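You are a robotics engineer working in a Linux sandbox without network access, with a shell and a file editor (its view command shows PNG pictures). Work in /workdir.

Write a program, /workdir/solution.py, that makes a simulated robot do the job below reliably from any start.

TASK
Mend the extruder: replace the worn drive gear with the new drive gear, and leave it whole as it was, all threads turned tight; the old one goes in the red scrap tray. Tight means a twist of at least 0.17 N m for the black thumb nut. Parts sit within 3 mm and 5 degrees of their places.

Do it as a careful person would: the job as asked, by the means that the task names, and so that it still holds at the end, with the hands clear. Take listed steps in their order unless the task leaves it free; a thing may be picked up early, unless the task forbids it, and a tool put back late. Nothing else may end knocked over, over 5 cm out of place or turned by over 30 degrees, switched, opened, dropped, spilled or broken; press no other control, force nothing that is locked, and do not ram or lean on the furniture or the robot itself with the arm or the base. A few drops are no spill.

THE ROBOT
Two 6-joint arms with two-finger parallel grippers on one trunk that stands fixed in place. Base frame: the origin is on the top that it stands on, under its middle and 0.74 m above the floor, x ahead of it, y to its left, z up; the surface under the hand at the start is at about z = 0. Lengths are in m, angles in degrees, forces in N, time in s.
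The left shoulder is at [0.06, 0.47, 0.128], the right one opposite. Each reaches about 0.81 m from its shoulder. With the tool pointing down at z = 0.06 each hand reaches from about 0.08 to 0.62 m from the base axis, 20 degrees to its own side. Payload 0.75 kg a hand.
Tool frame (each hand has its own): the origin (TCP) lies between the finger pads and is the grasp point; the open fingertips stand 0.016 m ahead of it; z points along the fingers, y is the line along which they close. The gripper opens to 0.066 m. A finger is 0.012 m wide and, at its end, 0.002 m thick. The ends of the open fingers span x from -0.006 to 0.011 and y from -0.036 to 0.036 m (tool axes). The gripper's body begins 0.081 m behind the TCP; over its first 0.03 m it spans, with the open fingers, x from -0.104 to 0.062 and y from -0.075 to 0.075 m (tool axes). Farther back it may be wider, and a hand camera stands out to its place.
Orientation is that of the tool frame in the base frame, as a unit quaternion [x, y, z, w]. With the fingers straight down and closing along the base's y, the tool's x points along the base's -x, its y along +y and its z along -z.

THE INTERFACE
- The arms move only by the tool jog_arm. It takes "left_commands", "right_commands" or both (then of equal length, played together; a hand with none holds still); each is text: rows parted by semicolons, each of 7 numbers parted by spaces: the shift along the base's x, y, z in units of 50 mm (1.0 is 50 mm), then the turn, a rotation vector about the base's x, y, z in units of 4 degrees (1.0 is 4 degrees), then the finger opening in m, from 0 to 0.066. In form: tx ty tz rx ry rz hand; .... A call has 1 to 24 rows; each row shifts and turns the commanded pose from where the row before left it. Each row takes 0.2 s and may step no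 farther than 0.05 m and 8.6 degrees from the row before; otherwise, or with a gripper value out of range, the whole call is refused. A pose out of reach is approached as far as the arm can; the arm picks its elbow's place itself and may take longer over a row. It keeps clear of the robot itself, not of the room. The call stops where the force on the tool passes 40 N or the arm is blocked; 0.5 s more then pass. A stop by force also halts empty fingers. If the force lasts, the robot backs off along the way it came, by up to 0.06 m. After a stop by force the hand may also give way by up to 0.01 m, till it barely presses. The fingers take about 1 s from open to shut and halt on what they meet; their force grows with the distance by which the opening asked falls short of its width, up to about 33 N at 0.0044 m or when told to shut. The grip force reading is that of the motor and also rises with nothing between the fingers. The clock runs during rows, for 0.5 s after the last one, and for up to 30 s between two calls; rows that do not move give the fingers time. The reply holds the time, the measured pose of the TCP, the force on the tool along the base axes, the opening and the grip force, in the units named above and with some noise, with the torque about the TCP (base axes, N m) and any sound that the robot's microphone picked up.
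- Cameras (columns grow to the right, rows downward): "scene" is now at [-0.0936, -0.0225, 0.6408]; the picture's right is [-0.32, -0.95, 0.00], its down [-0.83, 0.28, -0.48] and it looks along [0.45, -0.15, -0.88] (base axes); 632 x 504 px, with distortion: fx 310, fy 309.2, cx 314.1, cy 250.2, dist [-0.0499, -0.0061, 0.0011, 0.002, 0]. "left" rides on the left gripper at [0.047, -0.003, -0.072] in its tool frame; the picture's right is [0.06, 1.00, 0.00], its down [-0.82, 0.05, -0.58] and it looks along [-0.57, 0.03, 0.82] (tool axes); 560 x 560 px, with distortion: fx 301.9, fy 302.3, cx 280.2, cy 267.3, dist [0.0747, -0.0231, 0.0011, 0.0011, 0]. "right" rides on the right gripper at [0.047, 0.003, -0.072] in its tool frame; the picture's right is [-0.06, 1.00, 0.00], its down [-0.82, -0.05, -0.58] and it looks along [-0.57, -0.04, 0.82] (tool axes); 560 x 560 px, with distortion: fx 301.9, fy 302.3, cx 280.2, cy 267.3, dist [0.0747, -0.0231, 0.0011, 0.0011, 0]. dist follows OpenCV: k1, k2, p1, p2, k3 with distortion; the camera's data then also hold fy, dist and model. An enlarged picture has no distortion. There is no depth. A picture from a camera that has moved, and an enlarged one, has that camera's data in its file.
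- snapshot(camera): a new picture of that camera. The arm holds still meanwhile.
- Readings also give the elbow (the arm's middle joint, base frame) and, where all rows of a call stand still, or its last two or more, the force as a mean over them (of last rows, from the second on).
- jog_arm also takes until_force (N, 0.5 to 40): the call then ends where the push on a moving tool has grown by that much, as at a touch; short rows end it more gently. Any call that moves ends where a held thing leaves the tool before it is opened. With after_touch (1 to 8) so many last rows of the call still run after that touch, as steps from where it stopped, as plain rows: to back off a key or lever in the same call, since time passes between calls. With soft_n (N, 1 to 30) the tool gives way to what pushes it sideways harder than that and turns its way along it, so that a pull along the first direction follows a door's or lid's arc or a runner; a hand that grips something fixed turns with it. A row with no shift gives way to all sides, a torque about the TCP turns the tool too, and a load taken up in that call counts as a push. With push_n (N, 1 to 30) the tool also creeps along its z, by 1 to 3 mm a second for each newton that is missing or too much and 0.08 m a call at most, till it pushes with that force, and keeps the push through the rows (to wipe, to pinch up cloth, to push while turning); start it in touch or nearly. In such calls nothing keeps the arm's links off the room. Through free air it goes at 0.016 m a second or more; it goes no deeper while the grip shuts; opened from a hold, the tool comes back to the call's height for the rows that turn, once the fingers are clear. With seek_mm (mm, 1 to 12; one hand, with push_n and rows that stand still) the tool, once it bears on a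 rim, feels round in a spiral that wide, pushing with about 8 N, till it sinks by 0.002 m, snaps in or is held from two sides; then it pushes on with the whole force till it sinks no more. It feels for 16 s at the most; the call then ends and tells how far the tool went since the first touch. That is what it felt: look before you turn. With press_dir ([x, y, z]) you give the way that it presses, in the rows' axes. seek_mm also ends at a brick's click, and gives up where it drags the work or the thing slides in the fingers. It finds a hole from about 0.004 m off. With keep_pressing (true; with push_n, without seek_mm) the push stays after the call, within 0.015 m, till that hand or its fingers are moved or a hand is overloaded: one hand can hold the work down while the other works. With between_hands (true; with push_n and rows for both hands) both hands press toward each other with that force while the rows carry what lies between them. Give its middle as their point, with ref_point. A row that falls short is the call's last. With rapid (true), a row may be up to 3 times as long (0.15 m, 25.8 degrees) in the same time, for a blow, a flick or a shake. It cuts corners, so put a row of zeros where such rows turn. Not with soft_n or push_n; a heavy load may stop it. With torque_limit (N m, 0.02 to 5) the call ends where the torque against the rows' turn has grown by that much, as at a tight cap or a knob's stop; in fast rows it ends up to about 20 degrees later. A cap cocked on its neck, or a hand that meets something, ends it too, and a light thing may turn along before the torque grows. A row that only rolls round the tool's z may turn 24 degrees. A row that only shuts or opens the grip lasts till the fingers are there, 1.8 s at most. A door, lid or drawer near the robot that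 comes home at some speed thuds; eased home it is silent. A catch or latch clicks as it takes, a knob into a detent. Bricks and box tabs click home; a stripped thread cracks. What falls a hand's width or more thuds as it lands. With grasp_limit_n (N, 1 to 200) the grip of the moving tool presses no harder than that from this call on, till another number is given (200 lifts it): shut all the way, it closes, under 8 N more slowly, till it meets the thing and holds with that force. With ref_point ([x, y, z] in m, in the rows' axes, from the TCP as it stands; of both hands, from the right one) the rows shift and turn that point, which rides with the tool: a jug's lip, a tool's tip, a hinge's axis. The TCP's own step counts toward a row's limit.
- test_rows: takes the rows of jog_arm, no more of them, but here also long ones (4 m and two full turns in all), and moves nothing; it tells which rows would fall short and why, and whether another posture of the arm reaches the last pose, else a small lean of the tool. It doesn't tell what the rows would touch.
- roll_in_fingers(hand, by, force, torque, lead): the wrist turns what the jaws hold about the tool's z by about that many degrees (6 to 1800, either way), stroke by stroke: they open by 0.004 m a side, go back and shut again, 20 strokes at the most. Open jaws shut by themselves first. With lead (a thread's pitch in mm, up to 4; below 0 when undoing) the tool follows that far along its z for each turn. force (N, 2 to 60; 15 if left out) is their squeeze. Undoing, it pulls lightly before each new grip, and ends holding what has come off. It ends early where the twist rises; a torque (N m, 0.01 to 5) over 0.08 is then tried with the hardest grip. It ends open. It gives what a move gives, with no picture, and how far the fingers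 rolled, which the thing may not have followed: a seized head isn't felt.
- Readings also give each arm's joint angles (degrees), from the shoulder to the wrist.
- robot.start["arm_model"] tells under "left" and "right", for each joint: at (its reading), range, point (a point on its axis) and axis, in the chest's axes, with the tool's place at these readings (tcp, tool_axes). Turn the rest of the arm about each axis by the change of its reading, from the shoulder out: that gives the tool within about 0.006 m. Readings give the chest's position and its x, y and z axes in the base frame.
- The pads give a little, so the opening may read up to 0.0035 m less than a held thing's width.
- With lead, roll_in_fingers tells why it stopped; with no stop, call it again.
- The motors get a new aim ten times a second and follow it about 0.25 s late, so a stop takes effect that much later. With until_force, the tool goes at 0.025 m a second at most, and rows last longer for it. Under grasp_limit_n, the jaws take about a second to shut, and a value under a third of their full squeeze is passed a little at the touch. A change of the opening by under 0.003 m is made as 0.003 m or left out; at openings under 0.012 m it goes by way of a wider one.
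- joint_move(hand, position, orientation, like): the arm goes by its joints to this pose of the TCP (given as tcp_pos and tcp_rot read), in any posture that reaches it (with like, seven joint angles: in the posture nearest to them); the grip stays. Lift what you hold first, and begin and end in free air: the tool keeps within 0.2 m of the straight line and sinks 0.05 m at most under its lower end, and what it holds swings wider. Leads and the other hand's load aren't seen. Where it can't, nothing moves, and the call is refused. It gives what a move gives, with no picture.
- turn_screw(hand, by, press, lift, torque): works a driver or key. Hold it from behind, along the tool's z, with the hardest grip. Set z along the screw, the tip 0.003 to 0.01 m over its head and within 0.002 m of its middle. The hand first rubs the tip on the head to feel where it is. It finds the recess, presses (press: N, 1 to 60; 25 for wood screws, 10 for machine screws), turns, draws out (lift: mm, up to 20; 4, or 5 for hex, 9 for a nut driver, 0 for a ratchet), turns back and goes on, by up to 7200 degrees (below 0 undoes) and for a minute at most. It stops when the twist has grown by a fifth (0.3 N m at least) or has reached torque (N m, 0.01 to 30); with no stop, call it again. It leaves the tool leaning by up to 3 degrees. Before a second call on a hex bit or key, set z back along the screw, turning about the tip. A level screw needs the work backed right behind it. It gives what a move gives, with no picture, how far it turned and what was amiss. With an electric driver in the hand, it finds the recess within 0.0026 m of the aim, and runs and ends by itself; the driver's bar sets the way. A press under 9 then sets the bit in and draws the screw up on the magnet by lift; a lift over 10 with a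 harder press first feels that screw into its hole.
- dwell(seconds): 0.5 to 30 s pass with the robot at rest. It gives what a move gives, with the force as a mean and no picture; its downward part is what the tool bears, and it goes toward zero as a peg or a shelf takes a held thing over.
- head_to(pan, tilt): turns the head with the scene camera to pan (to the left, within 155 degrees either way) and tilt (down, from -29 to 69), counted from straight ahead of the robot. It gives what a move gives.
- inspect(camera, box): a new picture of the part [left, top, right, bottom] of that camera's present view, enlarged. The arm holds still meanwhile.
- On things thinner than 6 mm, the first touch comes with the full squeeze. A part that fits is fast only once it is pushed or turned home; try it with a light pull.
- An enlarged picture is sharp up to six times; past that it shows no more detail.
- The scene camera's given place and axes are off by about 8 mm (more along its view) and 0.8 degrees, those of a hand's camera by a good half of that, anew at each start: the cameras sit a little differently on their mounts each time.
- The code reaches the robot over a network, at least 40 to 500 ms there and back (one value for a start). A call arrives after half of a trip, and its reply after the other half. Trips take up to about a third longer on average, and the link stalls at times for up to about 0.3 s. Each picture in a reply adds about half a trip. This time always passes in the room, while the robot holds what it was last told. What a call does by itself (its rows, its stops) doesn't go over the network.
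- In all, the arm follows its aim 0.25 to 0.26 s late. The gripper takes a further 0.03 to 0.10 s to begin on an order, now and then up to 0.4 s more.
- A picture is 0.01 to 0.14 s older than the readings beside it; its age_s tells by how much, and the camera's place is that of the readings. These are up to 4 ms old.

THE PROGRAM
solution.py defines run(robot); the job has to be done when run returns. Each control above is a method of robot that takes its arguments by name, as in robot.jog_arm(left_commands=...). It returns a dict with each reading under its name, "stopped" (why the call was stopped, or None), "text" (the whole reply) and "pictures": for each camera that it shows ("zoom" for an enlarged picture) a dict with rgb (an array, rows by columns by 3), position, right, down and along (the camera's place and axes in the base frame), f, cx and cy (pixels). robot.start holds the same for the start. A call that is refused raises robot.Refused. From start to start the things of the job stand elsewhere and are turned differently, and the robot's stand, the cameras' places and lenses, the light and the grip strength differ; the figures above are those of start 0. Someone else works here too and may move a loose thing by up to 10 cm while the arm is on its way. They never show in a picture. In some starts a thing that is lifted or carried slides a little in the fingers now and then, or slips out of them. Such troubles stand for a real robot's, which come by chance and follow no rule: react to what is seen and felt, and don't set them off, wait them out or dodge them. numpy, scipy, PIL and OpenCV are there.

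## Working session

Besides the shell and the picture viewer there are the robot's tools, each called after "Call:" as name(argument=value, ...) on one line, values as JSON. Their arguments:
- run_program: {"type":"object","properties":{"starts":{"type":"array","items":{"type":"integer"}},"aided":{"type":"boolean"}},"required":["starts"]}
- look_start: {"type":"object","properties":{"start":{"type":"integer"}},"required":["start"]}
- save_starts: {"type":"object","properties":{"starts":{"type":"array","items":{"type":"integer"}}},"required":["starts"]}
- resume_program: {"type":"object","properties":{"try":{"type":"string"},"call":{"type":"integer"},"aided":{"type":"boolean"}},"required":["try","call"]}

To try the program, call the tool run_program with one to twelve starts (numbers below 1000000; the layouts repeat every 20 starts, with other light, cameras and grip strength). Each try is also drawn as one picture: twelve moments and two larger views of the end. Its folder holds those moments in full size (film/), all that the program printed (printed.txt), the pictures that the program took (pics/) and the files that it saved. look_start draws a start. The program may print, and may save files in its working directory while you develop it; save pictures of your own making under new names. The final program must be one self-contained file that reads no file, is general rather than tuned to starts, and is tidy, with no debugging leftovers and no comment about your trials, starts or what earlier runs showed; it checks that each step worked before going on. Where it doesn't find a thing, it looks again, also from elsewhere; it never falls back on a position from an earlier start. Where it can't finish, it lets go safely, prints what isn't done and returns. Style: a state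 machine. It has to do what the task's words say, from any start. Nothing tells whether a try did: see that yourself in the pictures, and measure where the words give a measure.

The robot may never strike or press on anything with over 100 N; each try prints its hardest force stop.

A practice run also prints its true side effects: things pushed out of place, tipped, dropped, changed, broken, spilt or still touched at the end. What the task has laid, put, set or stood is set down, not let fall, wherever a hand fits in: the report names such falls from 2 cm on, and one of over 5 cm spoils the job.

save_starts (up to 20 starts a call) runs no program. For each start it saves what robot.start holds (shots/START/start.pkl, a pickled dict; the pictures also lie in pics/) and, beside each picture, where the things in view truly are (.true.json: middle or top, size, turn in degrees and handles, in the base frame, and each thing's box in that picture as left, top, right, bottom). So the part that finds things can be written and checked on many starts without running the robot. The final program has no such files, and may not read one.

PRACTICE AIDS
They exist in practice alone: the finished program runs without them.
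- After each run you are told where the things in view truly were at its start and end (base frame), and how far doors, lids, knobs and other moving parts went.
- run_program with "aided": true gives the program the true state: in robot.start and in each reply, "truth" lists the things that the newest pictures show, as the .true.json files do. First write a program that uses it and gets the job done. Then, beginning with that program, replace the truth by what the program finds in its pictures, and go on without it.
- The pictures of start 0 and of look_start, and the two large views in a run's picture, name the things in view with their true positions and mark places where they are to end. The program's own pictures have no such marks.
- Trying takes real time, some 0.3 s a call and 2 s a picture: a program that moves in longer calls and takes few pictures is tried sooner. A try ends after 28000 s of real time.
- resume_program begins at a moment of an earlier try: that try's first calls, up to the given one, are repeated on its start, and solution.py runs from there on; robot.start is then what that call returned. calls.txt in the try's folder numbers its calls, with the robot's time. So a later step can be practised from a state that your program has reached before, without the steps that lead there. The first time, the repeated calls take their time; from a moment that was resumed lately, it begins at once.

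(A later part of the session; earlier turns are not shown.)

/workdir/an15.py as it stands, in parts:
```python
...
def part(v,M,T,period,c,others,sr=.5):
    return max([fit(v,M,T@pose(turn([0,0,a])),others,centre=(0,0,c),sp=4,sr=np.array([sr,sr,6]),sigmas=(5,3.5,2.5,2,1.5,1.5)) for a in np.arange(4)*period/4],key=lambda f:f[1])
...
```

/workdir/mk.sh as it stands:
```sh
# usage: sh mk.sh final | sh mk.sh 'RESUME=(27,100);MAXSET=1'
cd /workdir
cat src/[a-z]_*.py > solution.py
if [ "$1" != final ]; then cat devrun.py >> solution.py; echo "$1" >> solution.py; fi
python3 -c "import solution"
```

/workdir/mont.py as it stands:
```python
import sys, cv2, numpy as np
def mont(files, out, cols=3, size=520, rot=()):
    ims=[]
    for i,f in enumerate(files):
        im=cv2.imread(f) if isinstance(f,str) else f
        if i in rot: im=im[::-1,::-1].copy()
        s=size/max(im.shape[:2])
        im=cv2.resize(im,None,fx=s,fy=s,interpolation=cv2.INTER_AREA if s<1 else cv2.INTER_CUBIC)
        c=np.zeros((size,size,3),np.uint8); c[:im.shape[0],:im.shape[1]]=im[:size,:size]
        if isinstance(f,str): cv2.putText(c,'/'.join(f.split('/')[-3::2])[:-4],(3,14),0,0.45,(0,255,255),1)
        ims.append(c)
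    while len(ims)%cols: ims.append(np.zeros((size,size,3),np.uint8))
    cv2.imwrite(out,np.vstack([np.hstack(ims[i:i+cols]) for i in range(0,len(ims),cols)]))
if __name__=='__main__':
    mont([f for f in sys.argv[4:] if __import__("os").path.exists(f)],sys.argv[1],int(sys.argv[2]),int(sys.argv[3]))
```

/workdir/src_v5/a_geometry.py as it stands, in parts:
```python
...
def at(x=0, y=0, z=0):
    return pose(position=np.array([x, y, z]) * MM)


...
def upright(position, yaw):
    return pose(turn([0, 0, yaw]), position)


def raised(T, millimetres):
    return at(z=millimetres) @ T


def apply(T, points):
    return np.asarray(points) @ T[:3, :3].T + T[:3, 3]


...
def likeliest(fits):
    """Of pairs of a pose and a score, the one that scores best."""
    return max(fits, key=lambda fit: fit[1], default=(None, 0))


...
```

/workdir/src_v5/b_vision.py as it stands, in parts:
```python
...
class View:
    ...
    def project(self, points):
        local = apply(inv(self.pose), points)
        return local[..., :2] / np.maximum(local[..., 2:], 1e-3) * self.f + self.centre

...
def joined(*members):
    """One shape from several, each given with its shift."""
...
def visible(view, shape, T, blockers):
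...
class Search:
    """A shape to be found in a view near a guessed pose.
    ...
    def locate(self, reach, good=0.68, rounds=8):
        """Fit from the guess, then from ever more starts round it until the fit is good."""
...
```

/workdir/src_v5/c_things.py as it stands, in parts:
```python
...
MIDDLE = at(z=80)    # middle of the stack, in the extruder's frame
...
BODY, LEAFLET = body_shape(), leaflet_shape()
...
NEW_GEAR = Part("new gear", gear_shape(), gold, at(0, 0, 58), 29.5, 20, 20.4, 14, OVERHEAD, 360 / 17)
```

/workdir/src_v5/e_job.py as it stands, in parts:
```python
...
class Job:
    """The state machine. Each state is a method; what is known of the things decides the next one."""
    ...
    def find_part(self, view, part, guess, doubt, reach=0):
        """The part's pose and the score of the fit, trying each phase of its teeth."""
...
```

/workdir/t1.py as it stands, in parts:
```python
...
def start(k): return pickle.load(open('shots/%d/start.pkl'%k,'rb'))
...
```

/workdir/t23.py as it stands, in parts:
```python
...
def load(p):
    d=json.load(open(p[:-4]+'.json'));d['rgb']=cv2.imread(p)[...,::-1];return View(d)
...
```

View /workdir/runs/052_start64/film.png

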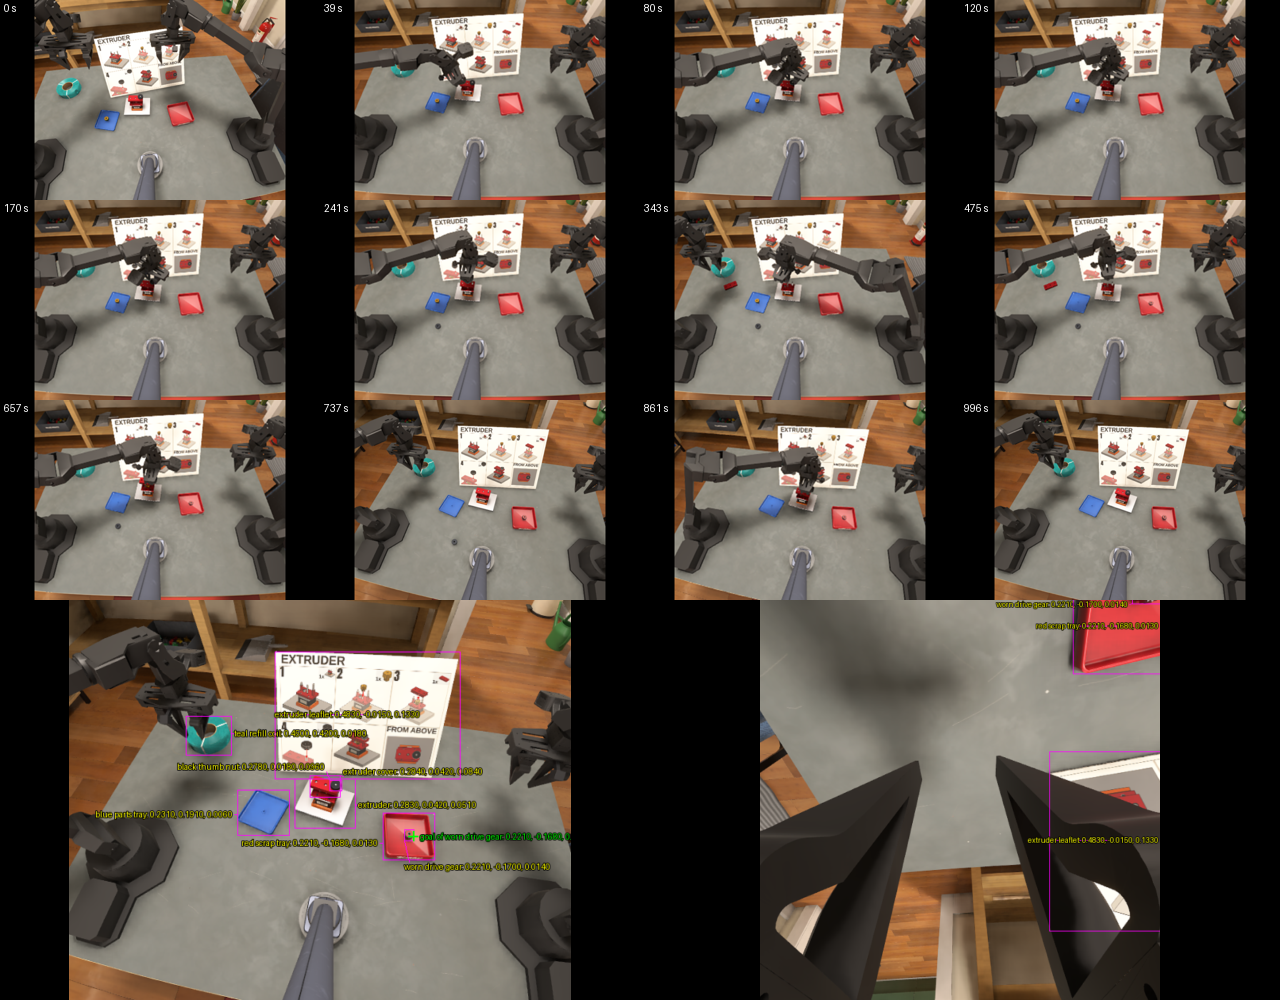

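```bash
cd /workdir && awk '{printf "%s:%s:%s ", $1,$2,substr($4,1,4)} NR%12==0{print ""}' runs/052_start64/calls.txt | sed -n 12,45p; ls runs/052_start64/pics | grep png | tr '\n' ' '
```

```text
133:263.3:jog_ 134:267.7:jog_ 135:267.9:insp 136:269.7:jog_ 137:271.1:jog_ 138:272.4:jog_ 139:273.8:jog_ 140:275.2:jog_ 141:277.3:jog_ 142:277.4:insp 143:280.1:jog_ 144:283.3:jog_ 
145:287.8:jog_ 146:287.9:insp 147:293.5:jog_ 148:293.6:insp 149:299.2:jog_ 150:299.4:insp 151:304.7:jog_ 152:309.4:jog_ 153:309.5:insp 154:309.8:insp 155:314.6:jog_ 156:314.7:insp 
157:320.2:jog_ 158:320.4:insp 159:325.3:jog_ 160:326.7:jog_ 161:327.9:jog_ 162:329.2:jog_ 163:330.4:jog_ 164:331.8:jog_ 165:333.5:jog_ 166:335.1:jog_ 167:336.8:jog_ 168:338.4:jog_ 
169:340.0:jog_ 170:341.7:jog_ 171:343.3:jog_ 172:343.4:insp 173:343.8:insp 174:345.8:jog_ 175:349.0:jog_ 176:349.1:insp 177:352.0:jog_ 178:352.2:insp 179:354.1:jog_ 180:355.5:jog_ 
181:357.0:jog_ 182:358.4:jog_ 183:360.7:jog_ 184:362.7:jog_ 185:362.9:insp 186:365.8:jog_ 187:367.8:jog_ 188:368.0:insp 189:375.1:jog_ 190:379.6:jog_ 191:379.7:insp 192:382.2:jog_ 
193:383.7:jog_ 194:383.8:insp 195:385.4:jog_ 196:386.6:jog_ 197:387.7:jog_ 198:389.5:jog_ 199:389.6:insp 200:392.6:jog_ 201:395.8:jog_ 202:396.0:insp 203:396.4:insp 204:399.6:jog_ 
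205:399.7:insp 206:401.6:jog_ 207:402.8:jog_ 208:404.0:jog_ 209:405.3:jog_ 210:406.5:jog_ 211:408.4:jog_ 212:411.0:jog_ 213:413.7:jog_ 214:413.8:insp 215:415.9:jog_ 216:417.8:jog_ 
217:420.0:jog_ 218:421.9:jog_ 219:424.1:jog_ 220:426.4:jog_ 221:427.8:jog_ 222:429.8:jog_ 223:431.6:jog_ 224:437.1:jog_ 225:440.7:jog_ 226:440.8:insp 227:443.8:jog_ 228:443.9:insp 
229:449.5:jog_ 230:449.7:insp 231:454.6:jog_ 232:456.3:jog_ 233:457.5:jog_ 234:458.8:jog_ 235:460.4:jog_ 236:462.0:jog_ 237:463.7:jog_ 238:465.5:jog_ 239:467.4:jog_ 240:469.0:jog_ 
241:469.1:insp 242:472.3:insp 243:475.2:jog_ 244:478.4:jog_ 245:478.6:insp 246:480.5:jog_ 247:482.0:jog_ 248:483.2:jog_ 249:484.6:jog_ 250:486.7:jog_ 251:486.8:insp 252:496.5:jog_ 
253:499.5:jog_ 254:499.7:insp 255:501.8:jog_ 256:503.3:jog_ 257:503.4:insp 258:504.8:jog_ 259:506.6:jog_ 260:506.8:insp 261:508.8:jog_ 262:510.2:jog_ 263:511.6:jog_ 264:513.1:jog_ 
265:515.1:jog_ 266:515.2:insp 267:520.6:jog_ 268:522.8:jog_ 269:522.9:insp 270:525.3:jog_ 271:526.8:jog_ 272:528.2:jog_ 273:529.4:jog_ 274:529.6:insp 275:530.9:jog_ 276:532.8:jog_ 
277:532.9:insp 278:535.7:jog_ 279:541.2:jog_ 280:545.6:jog_ 281:545.8:insp 282:546.1:insp 283:549.1:jog_ 284:549.2:insp 285:551.0:jog_ 286:552.2:jog_ 287:553.4:jog_ 288:554.7:jog_ 
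289:555.9:jog_ 290:558.0:jog_ 291:559.8:jog_ 292:559.9:insp 293:562.4:jog_ 294:564.6:jog_ 295:566.9:jog_ 296:569.1:jog_ 297:571.4:jog_ 298:573.6:jog_ 299:575.9:jog_ 300:577.9:jog_ 
301:579.3:jog_ 302:581.4:jog_ 303:583.2:jog_ 304:588.6:jog_ 305:591.9:jog_ 306:592.0:insp 307:597.7:jog_ 308:597.8:insp 309:600.2:jog_ 310:601.5:jog_ 311:602.9:jog_ 312:604.1:jog_ 
313:605.4:jog_ 314:606.8:jog_ 315:606.9:insp 316:608.3:jog_ 317:609.5:jog_ 318:611.4:jog_ 319:611.5:insp 320:614.4:jog_ 321:618.2:jog_ 322:618.4:insp 323:618.8:insp 324:623.4:jog_ 
325:623.5:insp 326:623.8:insp 327:625.5:jog_ 328:626.8:jog_ 329:628.2:jog_ 330:629.5:jog_ 331:630.7:jog_ 332:632.7:jog_ 333:634.4:jog_ 334:636.4:jog_ 335:638.5:jog_ 336:640.7:jog_ 
337:640.9:insp 338:642.5:jog_ 339:644.0:jog_ 340:645.2:jog_ 341:646.6:jog_ 342:647.9:jog_ 343:649.1:jog_ 344:651.2:jog_ 345:652.8:jog_ 346:654.5:jog_ 347:656.5:jog_ 348:658.8:jog_ 
349:661.6:jog_ 350:661.7:insp 351:664.1:jog_ 352:665.9:jog_ 353:667.8:jog_ 354:669.6:jog_ 355:671.9:jog_ 356:673.7:jog_ 357:675.3:jog_ 358:676.8:jog_ 359:678.8:jog_ 360:680.4:jog_ 
361:682.9:jog_ 362:683.0:insp 363:689.7:jog_ 364:689.9:insp 365:694.8:jog_ 366:700.3:jog_ 367:701.4:head 368:701.6:snap 369:701.9:insp 370:708.7:jog_ 371:708.8:insp 372:709.5:insp 
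373:719.5:jog_ 374:721.0:jog_ 375:721.1:insp 376:723.4:jog_ 377:724.8:jog_ 378:725.6:jog_ 379:726.6:jog_ 380:727.5:jog_ 381:730.7:jog_ 382:731.6:join 383:735.6:jog_ 384:736.9:head 
385:737.0:snap 386:737.3:insp 387:746.8:jog_ 388:746.9:insp 389:748.9:jog_ 390:750.3:jog_ 391:751.8:jog_ 392:753.2:jog_ 393:753.4:insp 394:754.7:jog_ 395:756.6:jog_ 396:756.7:insp 
397:759.9:jog_ 398:765.3:jog_ 399:766.9:jog_ 400:767.1:insp 401:767.5:insp 402:770.8:jog_ 403:770.9:insp 404:772.6:jog_ 405:773.9:jog_ 406:775.1:jog_ 407:776.5:jog_ 408:778.6:jog_ 
409:780.4:jog_ 410:782.3:jog_ 411:782.4:insp 412:784.5:jog_ 413:786.0:jog_ 414:788.0:jog_ 415:789.6:jog_ 416:795.1:jog_ 417:797.9:jog_ 418:798.0:insp 419:800.5:jog_ 420:800.7:insp 
421:803.0:jog_ 422:803.1:insp 423:805.4:jog_ 424:806.8:jog_ 425:809.2:jog_ 426:809.4:insp 427:813.1:jog_ 428:814.5:jog_ 429:815.8:jog_ 430:817.2:jog_ 431:818.2:jog_ 432:819.7:jog_ 
433:823.5:jog_ 434:824.7:jog_ 435:826.2:jog_ 436:830.0:jog_ 437:830.1:insp 438:835.1:jog_ 439:836.6:jog_ 440:838.0:jog_ 441:839.1:jog_ 442:840.3:jog_ 443:844.5:jog_ 444:845.8:jog_ 
445:847.2:jog_ 446:851.0:jog_ 447:851.2:insp 448:856.0:jog_ 449:857.4:jog_ 450:858.9:jog_ 451:860.1:jog_ 452:861.4:jog_ 453:865.2:jog_ 454:866.4:jog_ 455:867.9:jog_ 456:871.7:jog_ 
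457:871.8:insp 458:876.7:jog_ 459:877.8:jog_ 460:879.0:jog_ 461:882.8:jog_ 462:883.9:jog_ 463:885.3:jog_ 464:889.2:jog_ 465:889.3:insp 466:893.1:jog_ 467:894.6:jog_ 468:895.6:jog_ 
469:896.6:jog_ 470:900.5:jog_ 471:901.5:jog_ 472:902.9:jog_ 473:906.8:jog_ 474:906.9:insp 475:911.6:jog_ 476:912.7:jog_ 477:913.7:jog_ 478:921.9:jog_ 479:925.8:jog_ 480:926.8:jog_ 
481:928.2:jog_ 482:932.1:jog_ 483:932.2:insp 484:937.3:jog_ 485:938.7:jog_ 486:940.0:jog_ 487:941.2:jog_ 488:942.2:jog_ 489:943.3:jog_ 490:949.9:jog_ 491:953.7:jog_ 492:954.8:jog_ 
493:956.2:jog_ 494:960.0:jog_ 495:960.2:insp 496:964.0:jog_ 497:965.5:jog_ 498:966.7:jog_ 499:967.8:jog_ 500:971.3:jog_ 501:972.4:jog_ 502:973.8:jog_ 503:975.0:jog_ 504:975.2:insp 
505:976.9:jog_ 506:978.3:jog_ 507:979.6:jog_ 508:980.6:jog_ 509:981.6:jog_ 510:982.7:jog_ 511:983.7:jog_ 512:984.7:jog_ 513:986.2:jog_ 514:988.1:jog_ 515:989.0:join 516:991.6:jog_ 
517:991.8:insp 518:995.7:jog_ 000_left.png 000_right.png 000_scene.png 005_scene.png 006_zoom.png 007_zoom.png 010_zoom.png 013_zoom.png 017_zoom.png 021_zoom.png 022_zoom.png 026_zoom.png 028_zoom.png 033_zoom.png 045_zoom.png 055_zoom.png 070_zoom.png 080_zoom.png 089_zoom.png 100_zoom.png 110_zoom.png 118_zoom.png 125_zoom.png 127_zoom.png 128_zoom.png 132_zoom.png 141_zoom.png 144_zoom.png 147_zoom.png 161_zoom.png 162_zoom.png 165_zoom.png 173_zoom.png 178_zoom.png 180_zoom.png 182_zoom.png 186_zoom.png 187_zoom.png 189_zoom.png 191_zoom.png 207_zoom.png 208_zoom.png 211_zoom.png 213_zoom.png 221_zoom.png 224_zoom.png 227_zoom.png 231_zoom.png 236_zoom.png 239_zoom.png 240_zoom.png 242_zoom.png 252_zoom.png 265_zoom.png 267_zoom.png 270_zoom.png 281_zoom.png 282_zoom.png 286_zoom.png 292_zoom.png 295_zoom.png 299_zoom.png 302_zoom.png 308_zoom.png 311_zoom.png 317_zoom.png 320_zoom.png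 324_zoom.png 325_zoom.png 327_zoom.png 336_zoom.png 351_zoom.png 353_zoom.png 360_zoom.png 364_zoom.png 367_zoom.png 368_zoom.png 371_zoom.png 372_zoom.png 383_zoom.png 397_zoom.png 409_zoom.png 411_zoom.png 416_scene.png 417_zoom.png 419_zoom.png 420_zoom.png 423_zoom.png 433_scene.png 434_zoom.png 436_zoom.png 441_zoom.png 444_zoom.png 448_zoom.png 449_zoom.png 451_zoom.png 460_zoom.png 467_zoom.png 469_zoom.png 471_zoom.png 475_zoom.png 487_zoom.png 497_zoom.png 508_zoom.png 516_zoom.png 526_zoom.png 535_zoom.png 548_zoom.png 557_zoom.png 570_zoom.png 
```

```bash
cd /workdir && R=runs/052_start64/pics; python3 mont.py tmp/m.png 4 400 $R/252_zoom.png $R/265_zoom.png $R/267_zoom.png $R/270_zoom.png $R/351_zoom.png $R/411_zoom.png $R/416_scene.png $R/420_zoom.png $R/423_zoom.png $R/436_zoom.png $R/441_zoom.png $R/444_zoom.png; cat $R/423_zoom.json; echo; cat $R/441_zoom.json
```

```text
{"position": [0.0418, 0.1212, 0.1381], "right": [0.7756, 0.6295, 0.0472], "down": [0.6199, -0.7736, 0.1315], "along": [0.1192, -0.0727, -0.9902], "f": 573.6, "cx": 280.7, "cy": 375.2, "age_s": 0.099}
{"position": [0.0418, 0.1196, 0.1011], "right": [0.5789, 0.8144, 0.0411], "down": [0.8029, -0.578, 0.1458], "along": [0.1426, -0.0514, -0.9885], "f": 853.4, "cx": 261.4, "cy": 430.0, "age_s": 0.071}
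```

View /workdir/tmp/m.png

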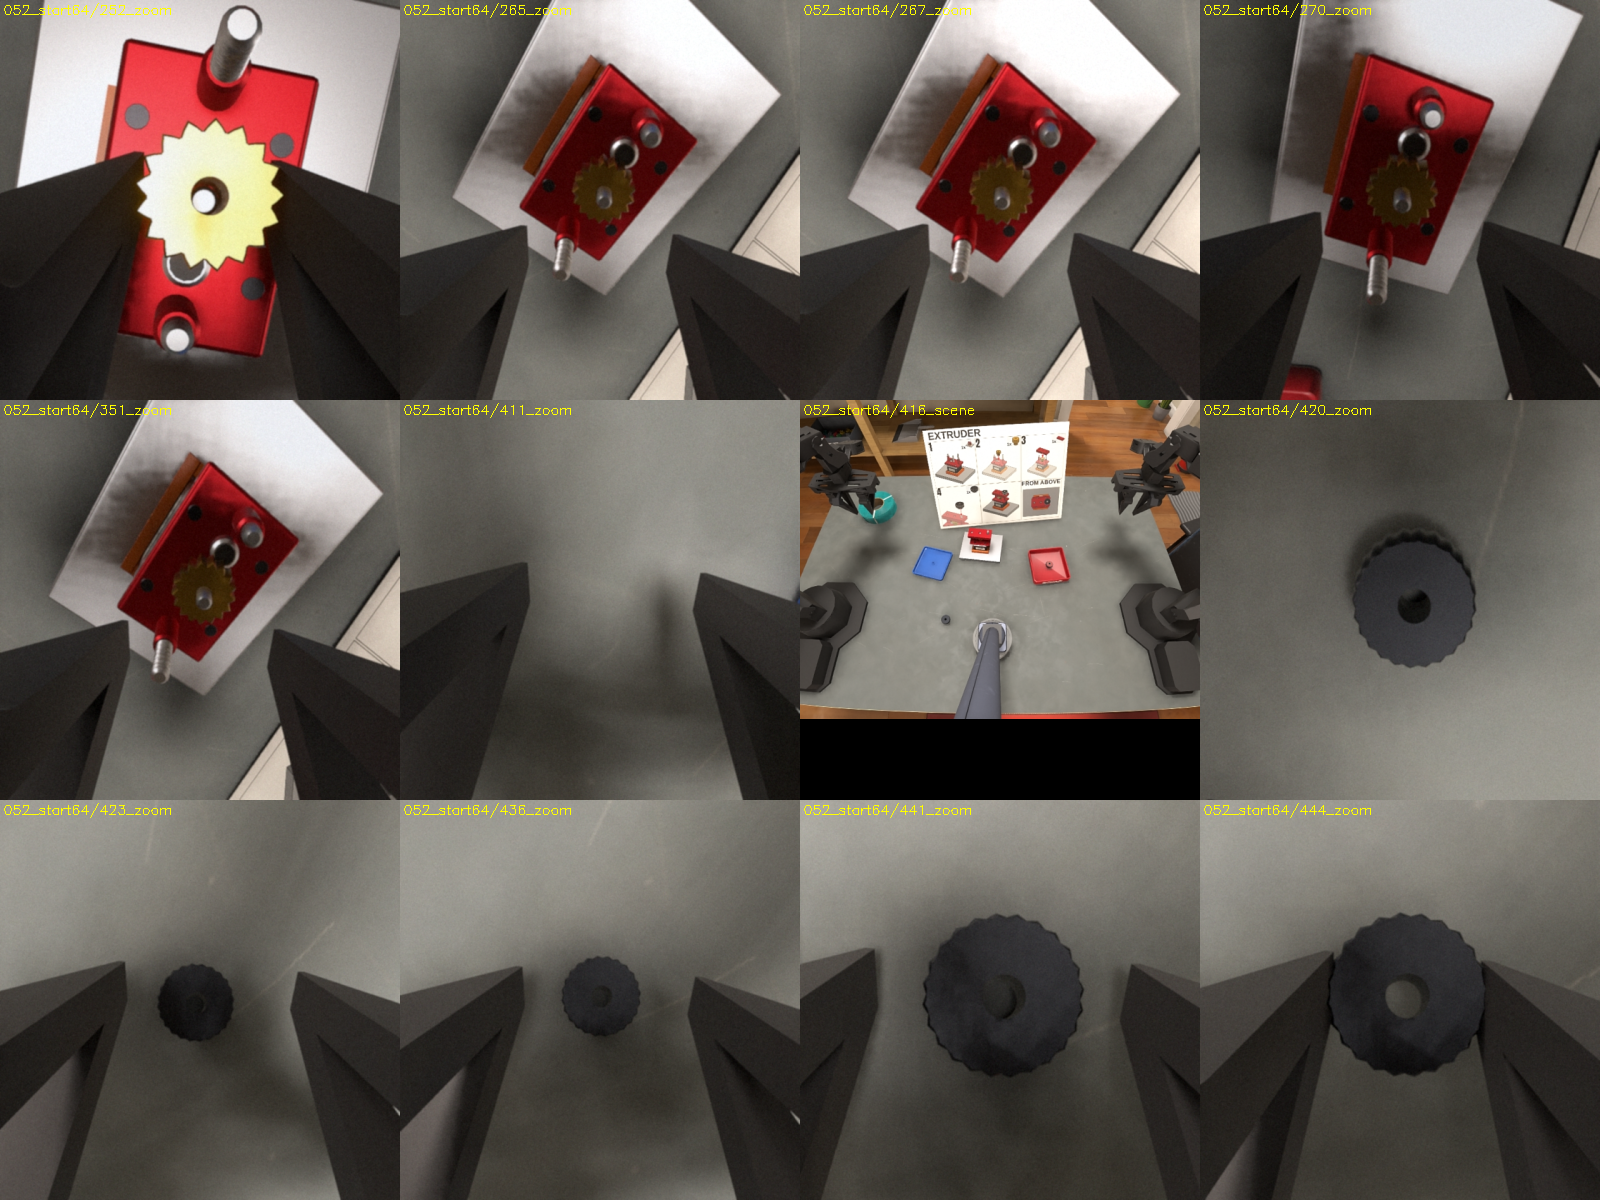

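```bash
cd /workdir && cat > t24.py <<'EOF'
from t23 import *
def go(p,x,y,yaw,out):
    v=load(p);part=NEW_GEAR
    shape=joined((BODY,at()))
    T=upright([x,y,0],yaw)
    for d,r in ((12,35),(8,28)):
        s=Search(v,shape,T,MIDDLE[:3,3],(d,d,d,2.3,2.3,3.5),[(part.shape,T@part.seat)])
        T,sc=s.locate(r)
    j=Job.__new__(Job);j.extruder=T
    print(p,'body',round(sc,2))
    seat=T@part.seat
    im=v.rgb[...,::-1].copy()
    fits=[j.find_part(v,part,raised(seat,z),(0.3,0.3,3,0.5,0.5,8)) for z in range(0,12,2)]
    for P,score in fits: print('  ',round(score,2),(inv(seat)@P)[:3,3]*1e3)
    P=likeliest(fits)[0]
    for q in v.project(apply(P,visible(v,part.shape,P,())[0])): cv2.circle(im,(int(q[0]*8),int(q[1]*8)),5,(0,255,0),-1,cv2.LINE_AA,3)
    for q in v.project(apply(T,visible(v,shape,T,s.blockers)[0])): cv2.circle(im,(int(q[0]*8),int(q[1]*8)),5,(255,255,0),-1,cv2.LINE_AA,3)
    cv2.imwrite(out,im)
for k,n in enumerate((265,267,351)): go('runs/052_start64/pics/%d_zoom.png'%n,.286,.041,-98,'tmp/o%d.png'%k)
EOF
python3 t24.py; python3 mont.py tmp/m.png 3 560 tmp/o0.png tmp/o1.png tmp/o2.png; grep -h ' height ' runs/051_start*/log.txt | grep -v 'thumb' | cut -c1-110 | head -40; sh mk.sh 'MAXSET=6'
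```

```text
runs/052_start64/pics/265_zoom.png body 0.72
   0.54 [-0.08  0.11  1.82]
   0.54 [-0.1   0.09  1.94]
   0.54 [-0.1   0.09  1.99]
   0.37 [0.12 0.15 5.68]
   0.36 [0.2  0.17 7.06]
   0.36 [0.2  0.22 7.96]
runs/052_start64/pics/267_zoom.png body 0.72
   0.57 [-0.13  0.13  1.97]
   0.56 [-0.11  0.12  2.  ]
   0.56 [-0.1   0.12  2.02]
   0.4 [0.15 0.15 5.56]
   0.38 [0.19 0.16 6.01]
   0.36 [0.24 0.23 7.97]
runs/052_start64/pics/351_zoom.png body 0.71
   0.5 [0.06 0.03 1.04]
   0.5 [0.07 0.03 1.07]
   0.5 [0.08 0.03 1.23]
   0.37 [0.17 0.13 5.3 ]
   0.35 [0.26 0.19 7.94]
   0.35 [0.23 0.24 8.01]
 250   416  height new gear 0.95 ([0.238, -0.001, 0.068], -46.0, 0)
 289   481  height cover 1.89 ([0.238, -0.001, 0.084], -96.0, 0)
 420   699  height cover 0.25 ([0.238, -0.001, 0.084], -96.0, 0)
 219   399  height new gear 0.32 ([0.365, -0.009, 0.068], -50.0, 0)
 237   434  height cover None ([0.196, -0.174, 0.005], -59.0, 0)
 259   474  height cover None ([0.204, -0.199, 0.005], -64.0, 0)
 295   533  height cover 0.64 ([0.366, -0.009, 0.084], -65.0, 0)
 422   751  height cover 0.20 ([0.365, -0.009, 0.084], -66.0, 0)
 228   414  height new gear 1.38 ([0.206, 0.026, 0.068], -108.0, 0)
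 264   477  height cover 0.22 ([0.206, 0.027, 0.084], -149.0, 0)
 398   728  height cover 0 ([0.203, 0.029, 0.084], -153.0, 0)
 246   503  height new gear 0.98 ([0.29, 0.04, 0.068], -53.0, 0)
 291   590  height cover 0 ([0.289, 0.04, 0.084], -96.0, 0)
 433   856  height cover 0 ([0.287, 0.042, 0.084], -99.0, 0)
 241   418  height new gear 0 ([0.281, -0.005, 0.068], 39.0, 0)
 276   472  height cover 0.04 ([0.281, -0.005, 0.084], -51.0, 0)
 407   693  height cover 0 ([0.281, -0.006, 0.084], -50.0, 0)
 248   409  height new gear 1.02 ([0.26, 0.061, 0.068], -7.0, 0)
 288   467  height cover 0.73 ([0.259, 0.061, 0.084], -62.0, 0)
 404   656  height cover 0.38 ([0.259, 0.062, 0.084], -62.0, 0)
 222   420  height new gear 0 ([0.285, -0.043, 0.068], -54.0, 0)
 257   484  height cover 0.98 ([0.285, -0.043, 0.084], -123.0, 0)
 374   707  height cover 0.14 ([0.285, -0.043, 0.084], -123.0, 0)
 218   415  height new gear 0 ([0.309, -0.068, 0.068], -33.0, 0)
 251   473  height cover 0.52 ([0.309, -0.068, 0.084], -118.0, 0)
 382   707  height cover 0.17 ([0.308, -0.07, 0.084], -119.0, 0)
 465   663  height new gear 1.60 ([0.143, -0.004, 0.068], -71.0, 0)
 506   729  height cover 0.91 ([0.143, -0.003, 0.084], -131.0, 0)
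 779  1096  height cover 0.29 ([0.14, -0.003, 0.084], -133.0, 0)
 218   386  height new gear 0 ([0.265, -0.02, 0.068], -31.0, 0)
 266   469  height cover 0.77 ([0.265, -0.02, 0.084], -137.0, 0)
 404   707  height cover 0.13 ([0.264, -0.021, 0.084], -136.0, 0)
 233   446  height new gear 0.59 ([0.289, 0.093, 0.068], 129.0, 0)
 266   498  height cover 0.79 ([0.289, 0.093, 0.084], -82.0, 0)
 387   720  height cover 0.53 ([0.286, 0.095, 0.084], -85.0, 0)
 263   470  height new gear 0.31 ([0.167, 0.061, 0.068], 113.0, 0)
 298   532  height cover 0 ([0.167, 0.061, 0.084], -131.0, 0)
 462   815  height cover 0.03 ([0.164, 0.065, 0.084], -136.0, 0)
```

Call:
run_program(starts=[64], aided=true)

```text
start 64: the program ran to its end; ended at 1260 s after 669 calls; force stops 0; side effects: none; picture: runs/053_start64/film.png
truly, at the start (base frame, m): extruder middle [0.289, 0.04, 0.051], turned -96.0 degrees; new drive gear middle [0.231, 0.191, 0.016], turned -104.0 degrees; extruder cover middle [0.289, 0.04, 0.084], turned -96.0 degrees; black thumb nut middle [0.287, 0.016, 0.096], turned -96.0 degrees; scrap top [0.221, -0.168, 0.004], turned -84.0 degrees; extruder leaflet middle [0.483, -0.015, 0.133], turned -83.0 degrees; red scrap tray middle [0.221, -0.168, 0.013], turned -84.0 degrees; blue parts tray middle [0.231, 0.191, 0.006], turned -104.0 degrees; teal refill coil middle [0.45, 0.42, 0.018], turned -172.0 degrees
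truly, at the end (base frame, m): extruder middle [0.285, 0.042, 0.051], turned -100.0 degrees; new drive gear middle [0.285, 0.042, 0.068], turned -136.0 degrees; extruder cover middle [0.284, 0.042, 0.084], turned -100.0 degrees; black thumb nut middle [0.28, 0.018, 0.096], turned -114.0 degrees; worn drive gear middle [0.222, -0.168, 0.014], turned -108.0 degrees; scrap top [0.221, -0.168, 0.004], turned -84.0 degrees; blue parts tray middle [0.231, 0.192, 0.006], turned -104.0 degrees; teal refill coil middle [0.45, 0.42, 0.018], turned -172.0 degrees; red scrap tray middle [0.221, -0.168, 0.013], turned -84.0 degrees; extruder leaflet middle [0.483, -0.015, 0.133], turned -83.0 degrees
0 survey
5 unscrew
104 park
116 take_off
137 park
147 take_off
178 scrap
193 pick_up
202 fit
238 take_off
257 park
269 pick_up
280 fit
305 take_off
320 park
331 pick_up
343 fit
369 take_off
386 park
396 pick_up
406 fit
432 take_off
447 park
456 pick_up
466 fit
498 pick_up
507 fit
533 pick_up
543 fit
565 tighten
  twist on the nut: 0.43 N m
663 check
the extruder is mended
calls 669 pics 137 cpu 171
```

```bash
cd /workdir && grep -E ' height | cal | fingers|STOP|SAID|spots' runs/053_start64/log.txt | cut -c1-220; grep -B3 ' height new gear' runs/053_start64/log.txt | cut -c1-200 | head -30; ls runs/053_start64/v02[3]*
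```

```text
   4     8 SAID ['taken']
   7    14  cal left 0.39 [283.61  50.61   0.   -95.4    0.  ] [-0.36 -0.75  0.04 -0.66  2.97 -2.02  0.44  0.81 -1.38  0.    0.06  0.04]
   9    23  cal left 0.49 [284.32  46.46   0.   -95.19   0.  ] [-0.43 -0.77  0.44 -0.88  2.92 -1.89 -4.25 -1.54 -3.37  0.2  -0.28  0.06]
  12    32  cal left 0.72 [284.51  45.87   0.   -95.11   0.  ] [-0.34 -0.37  0.33 -0.9   2.75 -1.64 -3.76 -1.7  -6.16  0.1  -0.2   0.06]
  15    42  cal left 0.73 [284.78  44.97   0.   -95.09   0.  ] [-0.36 -0.27  0.21 -0.86  2.72 -1.66 -4.14 -1.74 -6.05  0.11 -0.13  0.06]
  16    42  fingers [-0.2  -0.04 -1.24]
  16    42  cal left 0.74 [283.8   46.64   0.   -95.07   0.  ] [-0.34 -0.74  0.68 -0.87  2.69 -1.62 -4.04 -1.71 -4.9   0.11 -0.14  0.06]
  18    54  height thumb nut 0.26 ([0.287, 0.016, 0.096], -96.0, 0)
  25    64  height thumb nut 0.63 ([0.287, 0.016, 0.096], -96.0, 0)
  32    79  height thumb nut 1.40 ([0.287, 0.016, 0.096], -168.0, 0)
  41    96  height thumb nut 2.22 ([0.287, 0.016, 0.097], 131.0, 0)
  51   114  height thumb nut 3.12 ([0.287, 0.016, 0.098], 71.0, 0)
  61   134  height thumb nut 3.97 ([0.287, 0.016, 0.099], 11.0, 0)
  68   149  height thumb nut 4.80 ([0.287, 0.016, 0.1], -51.0, 0)
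  75   164  height thumb nut 5.66 ([0.287, 0.016, 0.101], -111.0, 0)
  87   186  height thumb nut 6.47 ([0.287, 0.016, 0.101], -170.0, 0)
  95   200  height thumb nut 5.81 ([0.286, 0.016, 0.102], 128.0, 0)
 104   212  spots [(np.float64(0.4), [100.0, 180.0]), (np.float64(0.5), [120.0, 140.0]), (np.float64(0.6), [60.0, 180.0]), (np.float64(0.8), [80.0, 140.0]), (np.float64(0.9), [320.0, 360.0]), (np.float64(1.1), [100.0, 22
 137   270  spots [(np.float64(0.9), [320.0, 360.0]), (np.float64(1.4), [120.0, 100.0]), (np.float64(1.8), [280.0, 340.0]), (np.float64(1.8), [40.0, 240.0]), (np.float64(2.3), [280.0, 300.0]), (np.float64(2.4), [120.0, 2
 151   299  cal right 0.25 [281.95  46.36   0.   -96.11   0.  ] [ 0.7   0.17 -0.03  1.77  0.51 -1.41 -0.58 -0.25 -0.13 -0.06  0.02 -0.03]
 153   305  cal right 0.46 [281.24  45.54   0.   -96.43   0.  ] [ 0.74  0.25 -0.43  1.46  0.13 -0.99  2.75  0.63  0.58 -0.28  0.68 -0.03]
 155   311  cal right 0.80 [282.33  43.42   0.   -94.45   0.  ] [ 0.11  0.2   0.01  2.35 -0.19 -3.66  3.19  0.36 -1.86 -0.26  0.88 -0.09]
 158   320  cal right 0.91 [283.07  45.2    0.   -94.5    0.  ] [ 0.17  0.57 -0.34  2.23 -0.35 -3.55  2.73  0.37 -2.8  -0.25  1.04 -0.09]
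 159   320  fingers [-0.44  0.05 -2.97]
 159   320  cal right 0.94 [282.44  43.41   0.   -94.36   0.  ] [ 0.14 -0.11  0.23  2.28 -0.26 -3.74  2.97  0.3   0.12 -0.25  1.02 -0.09]
 238   464  height new gear 2.69 ([0.289, 0.04, 0.068], -66.0, 0)
 257   498  spots [(np.float64(1.4), [120.0, 100.0]), (np.float64(1.8), [40.0, 240.0]), (np.float64(2.4), [120.0, 260.0]), (np.float64(2.7), [80.0, 260.0]), (np.float64(2.8), [160.0, -40.0]), (np.float64(2.9), [40.0, 200
 305   598  height new gear 2.41 ([0.289, 0.04, 0.068], 91.0, 0)
 320   626  spots [(np.float64(1.4), [120.0, 100.0]), (np.float64(1.8), [40.0, 240.0]), (np.float64(2.4), [120.0, 260.0]), (np.float64(2.7), [80.0, 260.0]), (np.float64(2.8), [160.0, -40.0]), (np.float64(2.9), [40.0, 200
 369   722  height new gear 2.14 ([0.289, 0.04, 0.068], -98.0, 0)
 386   751  spots [(np.float64(1.4), [120.0, 100.0]), (np.float64(1.8), [40.0, 240.0]), (np.float64(2.4), [120.0, 260.0]), (np.float64(2.7), [80.0, 260.0]), (np.float64(2.8), [160.0, -40.0]), (np.float64(2.9), [40.0, 200
 432   840  height new gear 2.24 ([0.289, 0.04, 0.068], 58.0, 0)
 447   865  spots [(np.float64(1.4), [120.0, 100.0]), (np.float64(1.8), [40.0, 240.0]), (np.float64(2.4), [120.0, 260.0]), (np.float64(2.7), [80.0, 260.0]), (np.float64(2.8), [160.0, -40.0]), (np.float64(2.9), [40.0, 200
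 498   965  height new gear 1.27 ([0.289, 0.04, 0.068], -133.0, 0)
 533  1023  height cover 0 ([0.288, 0.041, 0.084], -97.0, 0)
 565  1083  height thumb nut 7.02 ([0.286, 0.016, 0.102], -96.0, 0)
 567  1086  height thumb nut 6.98 ([0.286, 0.016, 0.102], -96.0, 0)
 575  1097  height thumb nut 5.13 ([0.286, 0.016, 0.102], -96.0, 0)
 587  1117  height thumb nut 4.39 ([0.285, 0.017, 0.101], -36.0, 0)
 595  1131  height thumb nut 4.41 ([0.283, 0.017, 0.1], 35.0, 0)
 605  1148  height thumb nut 2.96 ([0.282, 0.017, 0.099], 106.0, 0)
 615  1166  height thumb nut 2.03 ([0.282, 0.017, 0.098], 171.0, 0)
 623  1180  height thumb nut 1.22 ([0.282, 0.017, 0.097], -129.0, 0)
 631  1198  height thumb nut 0.61 ([0.28, 0.018, 0.097], -72.0, 0)
 640  1220  height thumb nut 0 ([0.28, 0.018, 0.096], -7.0, 0)
 643  1227 STOP stopped in row 17 (left hand): the torque grew by the amount asked; the commanded pose is now the measured one
 647  1231  height thumb nut 0 ([0.28, 0.018, 0.096], -106.0, 0)
 667  1254  height cover 0 ([0.284, 0.042, 0.084], -100.0, 0)
 667  1254  height thumb nut 0.56 ([0.28, 0.018, 0.096], -114.0, 0)
 232   450    push [-0.31  0.05 -2.63] F [ 5.1 -3.6  5.8] tw -0.30 w 20.20 off [ 0.63  0.1   0.14 -0.13 -0.27  0.  ]
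 232   450  lowered new gear [ 0.63  0.1   0.14 -0.13 -0.27  0.  ]
 238   464  locate 0.72 [ 0.72  0.48 -0.03  0.59 -0.42  0.16]
 238   464  height new gear 2.69 ([0.289, 0.04, 0.068], -66.0, 0)
--
 299   584    push [ 0.04  0.34 -1.99] F [ 3.7 -4.2  4.5] tw -0.19 w 20.50 off [-0.06 -0.08 -0.49 -0.12 -0.07  0.  ]
 299   584  lowered new gear [-0.06 -0.08 -0.49 -0.12 -0.07  0.  ]
 305   598  locate 0.73 [ 0.26  0.65 -0.3   0.53 -0.51  0.1 ]
 305   598  height new gear 2.41 ([0.289, 0.04, 0.068], 91.0, 0)
--
 363   708    push [-0.24  0.57 -1.83] F [-2.3  3.2  1.8] tw -0.12 w 20.50 off [ 0.52  0.03 -0.63  0.38 -0.3  -0.  ]
 363   708  lowered new gear [ 0.52  0.03 -0.63  0.38 -0.3  -0.  ]
 369   722  locate 0.72 [ 0.56  0.47 -0.36  0.47 -0.53  0.13]
 369   722  height new gear 2.14 ([0.289, 0.04, 0.068], -98.0, 0)
--
 426   826    push [-0.32  0.47 -0.95] F [ 4.4 -1.7  6.6] tw -0.28 w 20.90 off [ 0.43 -0.06 -0.47  0.28 -0.08 -0.  ]
 426   826  lowered new gear [ 0.43 -0.06 -0.47  0.28 -0.08 -0.  ]
 432   840  locate 0.72 [ 0.69  0.55 -0.6   0.62 -0.53  0.13]
 432   840  height new gear 2.24 ([0.289, 0.04, 0.068], 58.0, 0)
--
 492   951    push [-0.3  -0.01 -1.14] F [ 2.5 -2.2  0.7] tw -0.19 w 20.20 off [ 0.13 -0.14 -0.07 -0.25 -0.63  0.  ]
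 492   951  lowered new gear [ 0.13 -0.14 -0.07 -0.25 -0.63  0.  ]
 498   965  locate 0.74 [ 0.52  0.29 -0.35  0.47 -0.55  0.15]
 498   965  height new gear 1.27 ([0.289, 0.04, 0.068], -133.0, 0)
runs/053_start64/v0238_body.jpg
```

View /workdir/tmp/m.png

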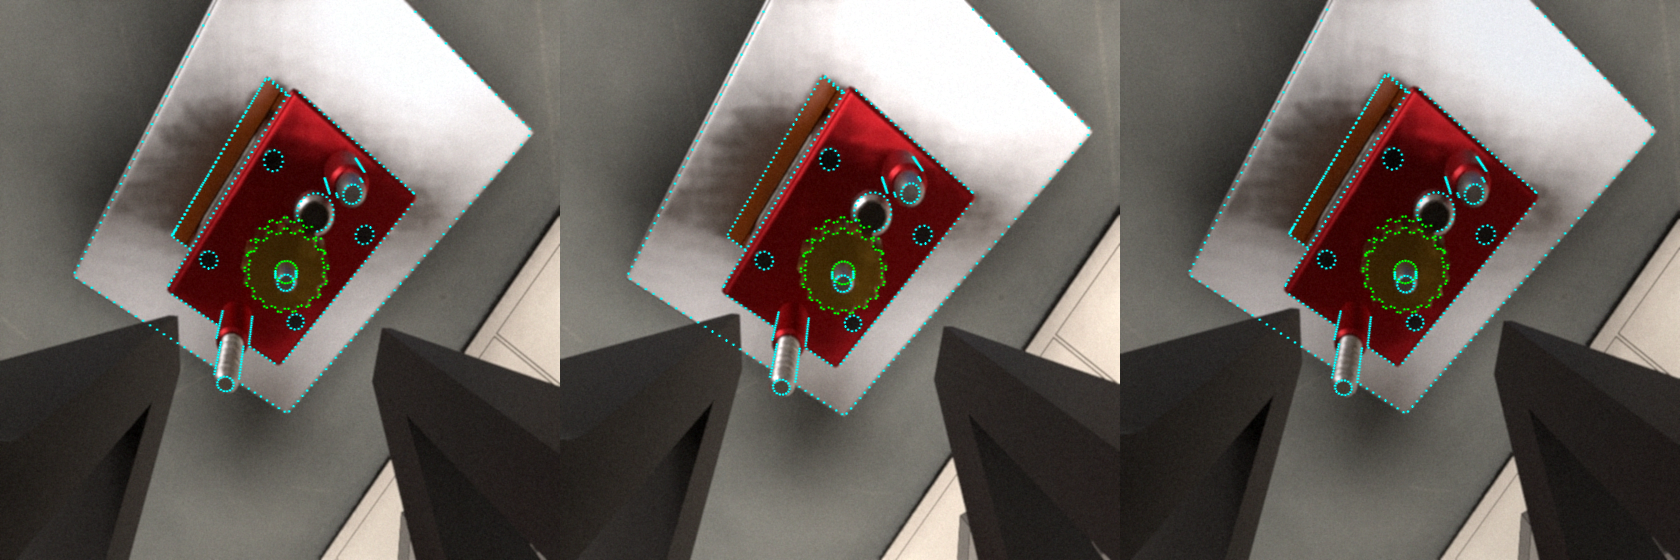

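```bash
cd /workdir && cat > solution.py <<'EOF'
def run(robot):
    print(robot.start["text"])
EOF
```

```text
(no output)
```

Call:
resume_program(try="052_start64", call=378)

```text
start 64: the program ran to its end; ended at 726 s after 0 calls; force stops 0; side effects: none; picture: runs/054_start64/film.png
truly, at the start (base frame, m): extruder middle [0.289, 0.04, 0.051], turned -96.0 degrees; new drive gear middle [0.231, 0.191, 0.016], turned -104.0 degrees; extruder cover middle [0.289, 0.04, 0.084], turned -96.0 degrees; black thumb nut middle [0.287, 0.016, 0.096], turned -96.0 degrees; scrap top [0.221, -0.168, 0.004], turned -84.0 degrees; extruder leaflet middle [0.483, -0.015, 0.133], turned -83.0 degrees; red scrap tray middle [0.221, -0.168, 0.013], turned -84.0 degrees; blue parts tray middle [0.231, 0.191, 0.006], turned -104.0 degrees; teal refill coil middle [0.45, 0.42, 0.018], turned -172.0 degrees
truly, at the end (base frame, m): extruder middle [0.289, 0.04, 0.051], turned -96.0 degrees; new drive gear middle [0.289, 0.04, 0.068], turned 120.0 degrees; extruder cover middle [0.289, 0.04, 0.084], turned -96.0 degrees; black thumb nut middle [0.054, 0.131, 0.007], turned 109.0 degrees; worn drive gear middle [0.221, -0.17, 0.014], turned -108.0 degrees; scrap top [0.221, -0.168, 0.004], turned -84.0 degrees; blue parts tray middle [0.231, 0.191, 0.006], turned -104.0 degrees; red scrap tray middle [0.221, -0.168, 0.013], turned -84.0 degrees; extruder leaflet middle [0.483, -0.015, 0.133], turned -83.0 degrees
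t: 725.6
left_tcp_pos: [0.0501, 0.1169, 0.0146]
left_tcp_rot: [0.439, 0.867, 0.116, -0.208]
left_wrist_force: [-0.7, -2.5, 4.5]
left_wrist_torque: [0.32, 0.01, -0.06]
left_opening: 0.0403
left_grasp_force: 0.1
left_joint angles: [84.4, 27.0, 0.0, 99.1, 13.0, 78.8, 25.3]
left_elbow: [0.0782, 0.2819, 0.3681]
left hand out of reach, approached as far as the arm can: row 1 (row 1: the arm would meet the robot's body; short by 0.01 m and 2.0 degrees)
right_tcp_pos: [0.2883, -0.3466, 0.2057]
right_tcp_rot: [0.03, 0.999, -0.015, 0.015]
right_wrist_force: [0.5, -0.2, 0.7]
right_wrist_torque: [0.01, -0.03, 0.0]
right_opening: 0.0349
right_grasp_force: 0.0
right_joint angles: [30.2, -19.0, 0.0, 113.9, -2.4, 84.6, 33.8]
right_elbow: [0.024, -0.491, 0.4311]
left joints allow a turn about the tool's z of: [40.0, -150.0]
chest position: [-0.0, 0.0001, 0.1281]
chest axes: [[1.0, 0.0, 0.0], [0.0, 1.0, 0.0], [0.0, 0.0, 1.0]]
head pan, tilt: [0.0, 62.1]
```

Call:
resume_program(try="052_start64", call=379)

```text
start 64: the program ran to its end; ended at 727 s after 0 calls; force stops 0; side effects: none; picture: runs/055_start64/film.png
truly, at the start (base frame, m): extruder middle [0.289, 0.04, 0.051], turned -96.0 degrees; new drive gear middle [0.231, 0.191, 0.016], turned -104.0 degrees; extruder cover middle [0.289, 0.04, 0.084], turned -96.0 degrees; black thumb nut middle [0.287, 0.016, 0.096], turned -96.0 degrees; scrap top [0.221, -0.168, 0.004], turned -84.0 degrees; extruder leaflet middle [0.483, -0.015, 0.133], turned -83.0 degrees; red scrap tray middle [0.221, -0.168, 0.013], turned -84.0 degrees; blue parts tray middle [0.231, 0.191, 0.006], turned -104.0 degrees; teal refill coil middle [0.45, 0.42, 0.018], turned -172.0 degrees
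truly, at the end (base frame, m): extruder middle [0.289, 0.04, 0.051], turned -96.0 degrees; extruder cover middle [0.289, 0.04, 0.084], turned -96.0 degrees; black thumb nut middle [0.054, 0.131, 0.007], turned 109.0 degrees; worn drive gear middle [0.221, -0.17, 0.014], turned -108.0 degrees; scrap top [0.221, -0.168, 0.004], turned -84.0 degrees; blue parts tray middle [0.231, 0.191, 0.006], turned -104.0 degrees; red scrap tray middle [0.221, -0.168, 0.013], turned -84.0 degrees; extruder leaflet middle [0.483, -0.015, 0.133], turned -83.0 degrees
t: 726.6
left_tcp_pos: [0.0502, 0.117, 0.0145]
left_tcp_rot: [0.439, 0.867, 0.116, -0.208]
left_wrist_force: [-0.7, -3.4, -1.5]
left_wrist_torque: [0.17, -0.02, -0.03]
left_opening: 0.0403
left_grasp_force: 0.1
left_joint angles: [84.4, 27.0, 0.0, 99.1, 13.0, 78.8, 25.3]
left_elbow: [0.0782, 0.2819, 0.3681]
left hand out of reach, approached as far as the arm can: row 1 (row 1: the arm would meet the robot's body; short by 0.008 m and 1.0 degrees)
right_tcp_pos: [0.2883, -0.3466, 0.2057]
right_tcp_rot: [0.03, 0.999, -0.015, 0.015]
right_wrist_force: [0.5, -0.2, 0.7]
right_wrist_torque: [0.01, -0.03, 0.0]
right_opening: 0.0349
right_grasp_force: 0.0
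right_joint angles: [30.2, -19.0, 0.0, 113.9, -2.4, 84.6, 33.8]
right_elbow: [0.024, -0.491, 0.4311]
left joints allow a turn about the tool's z of: [40.0, -150.0]
chest position: [-0.0, 0.0001, 0.1281]
chest axes: [[1.0, 0.0, 0.0], [0.0, 1.0, 0.0], [0.0, 0.0, 1.0]]
head pan, tilt: [0.0, 62.1]
```

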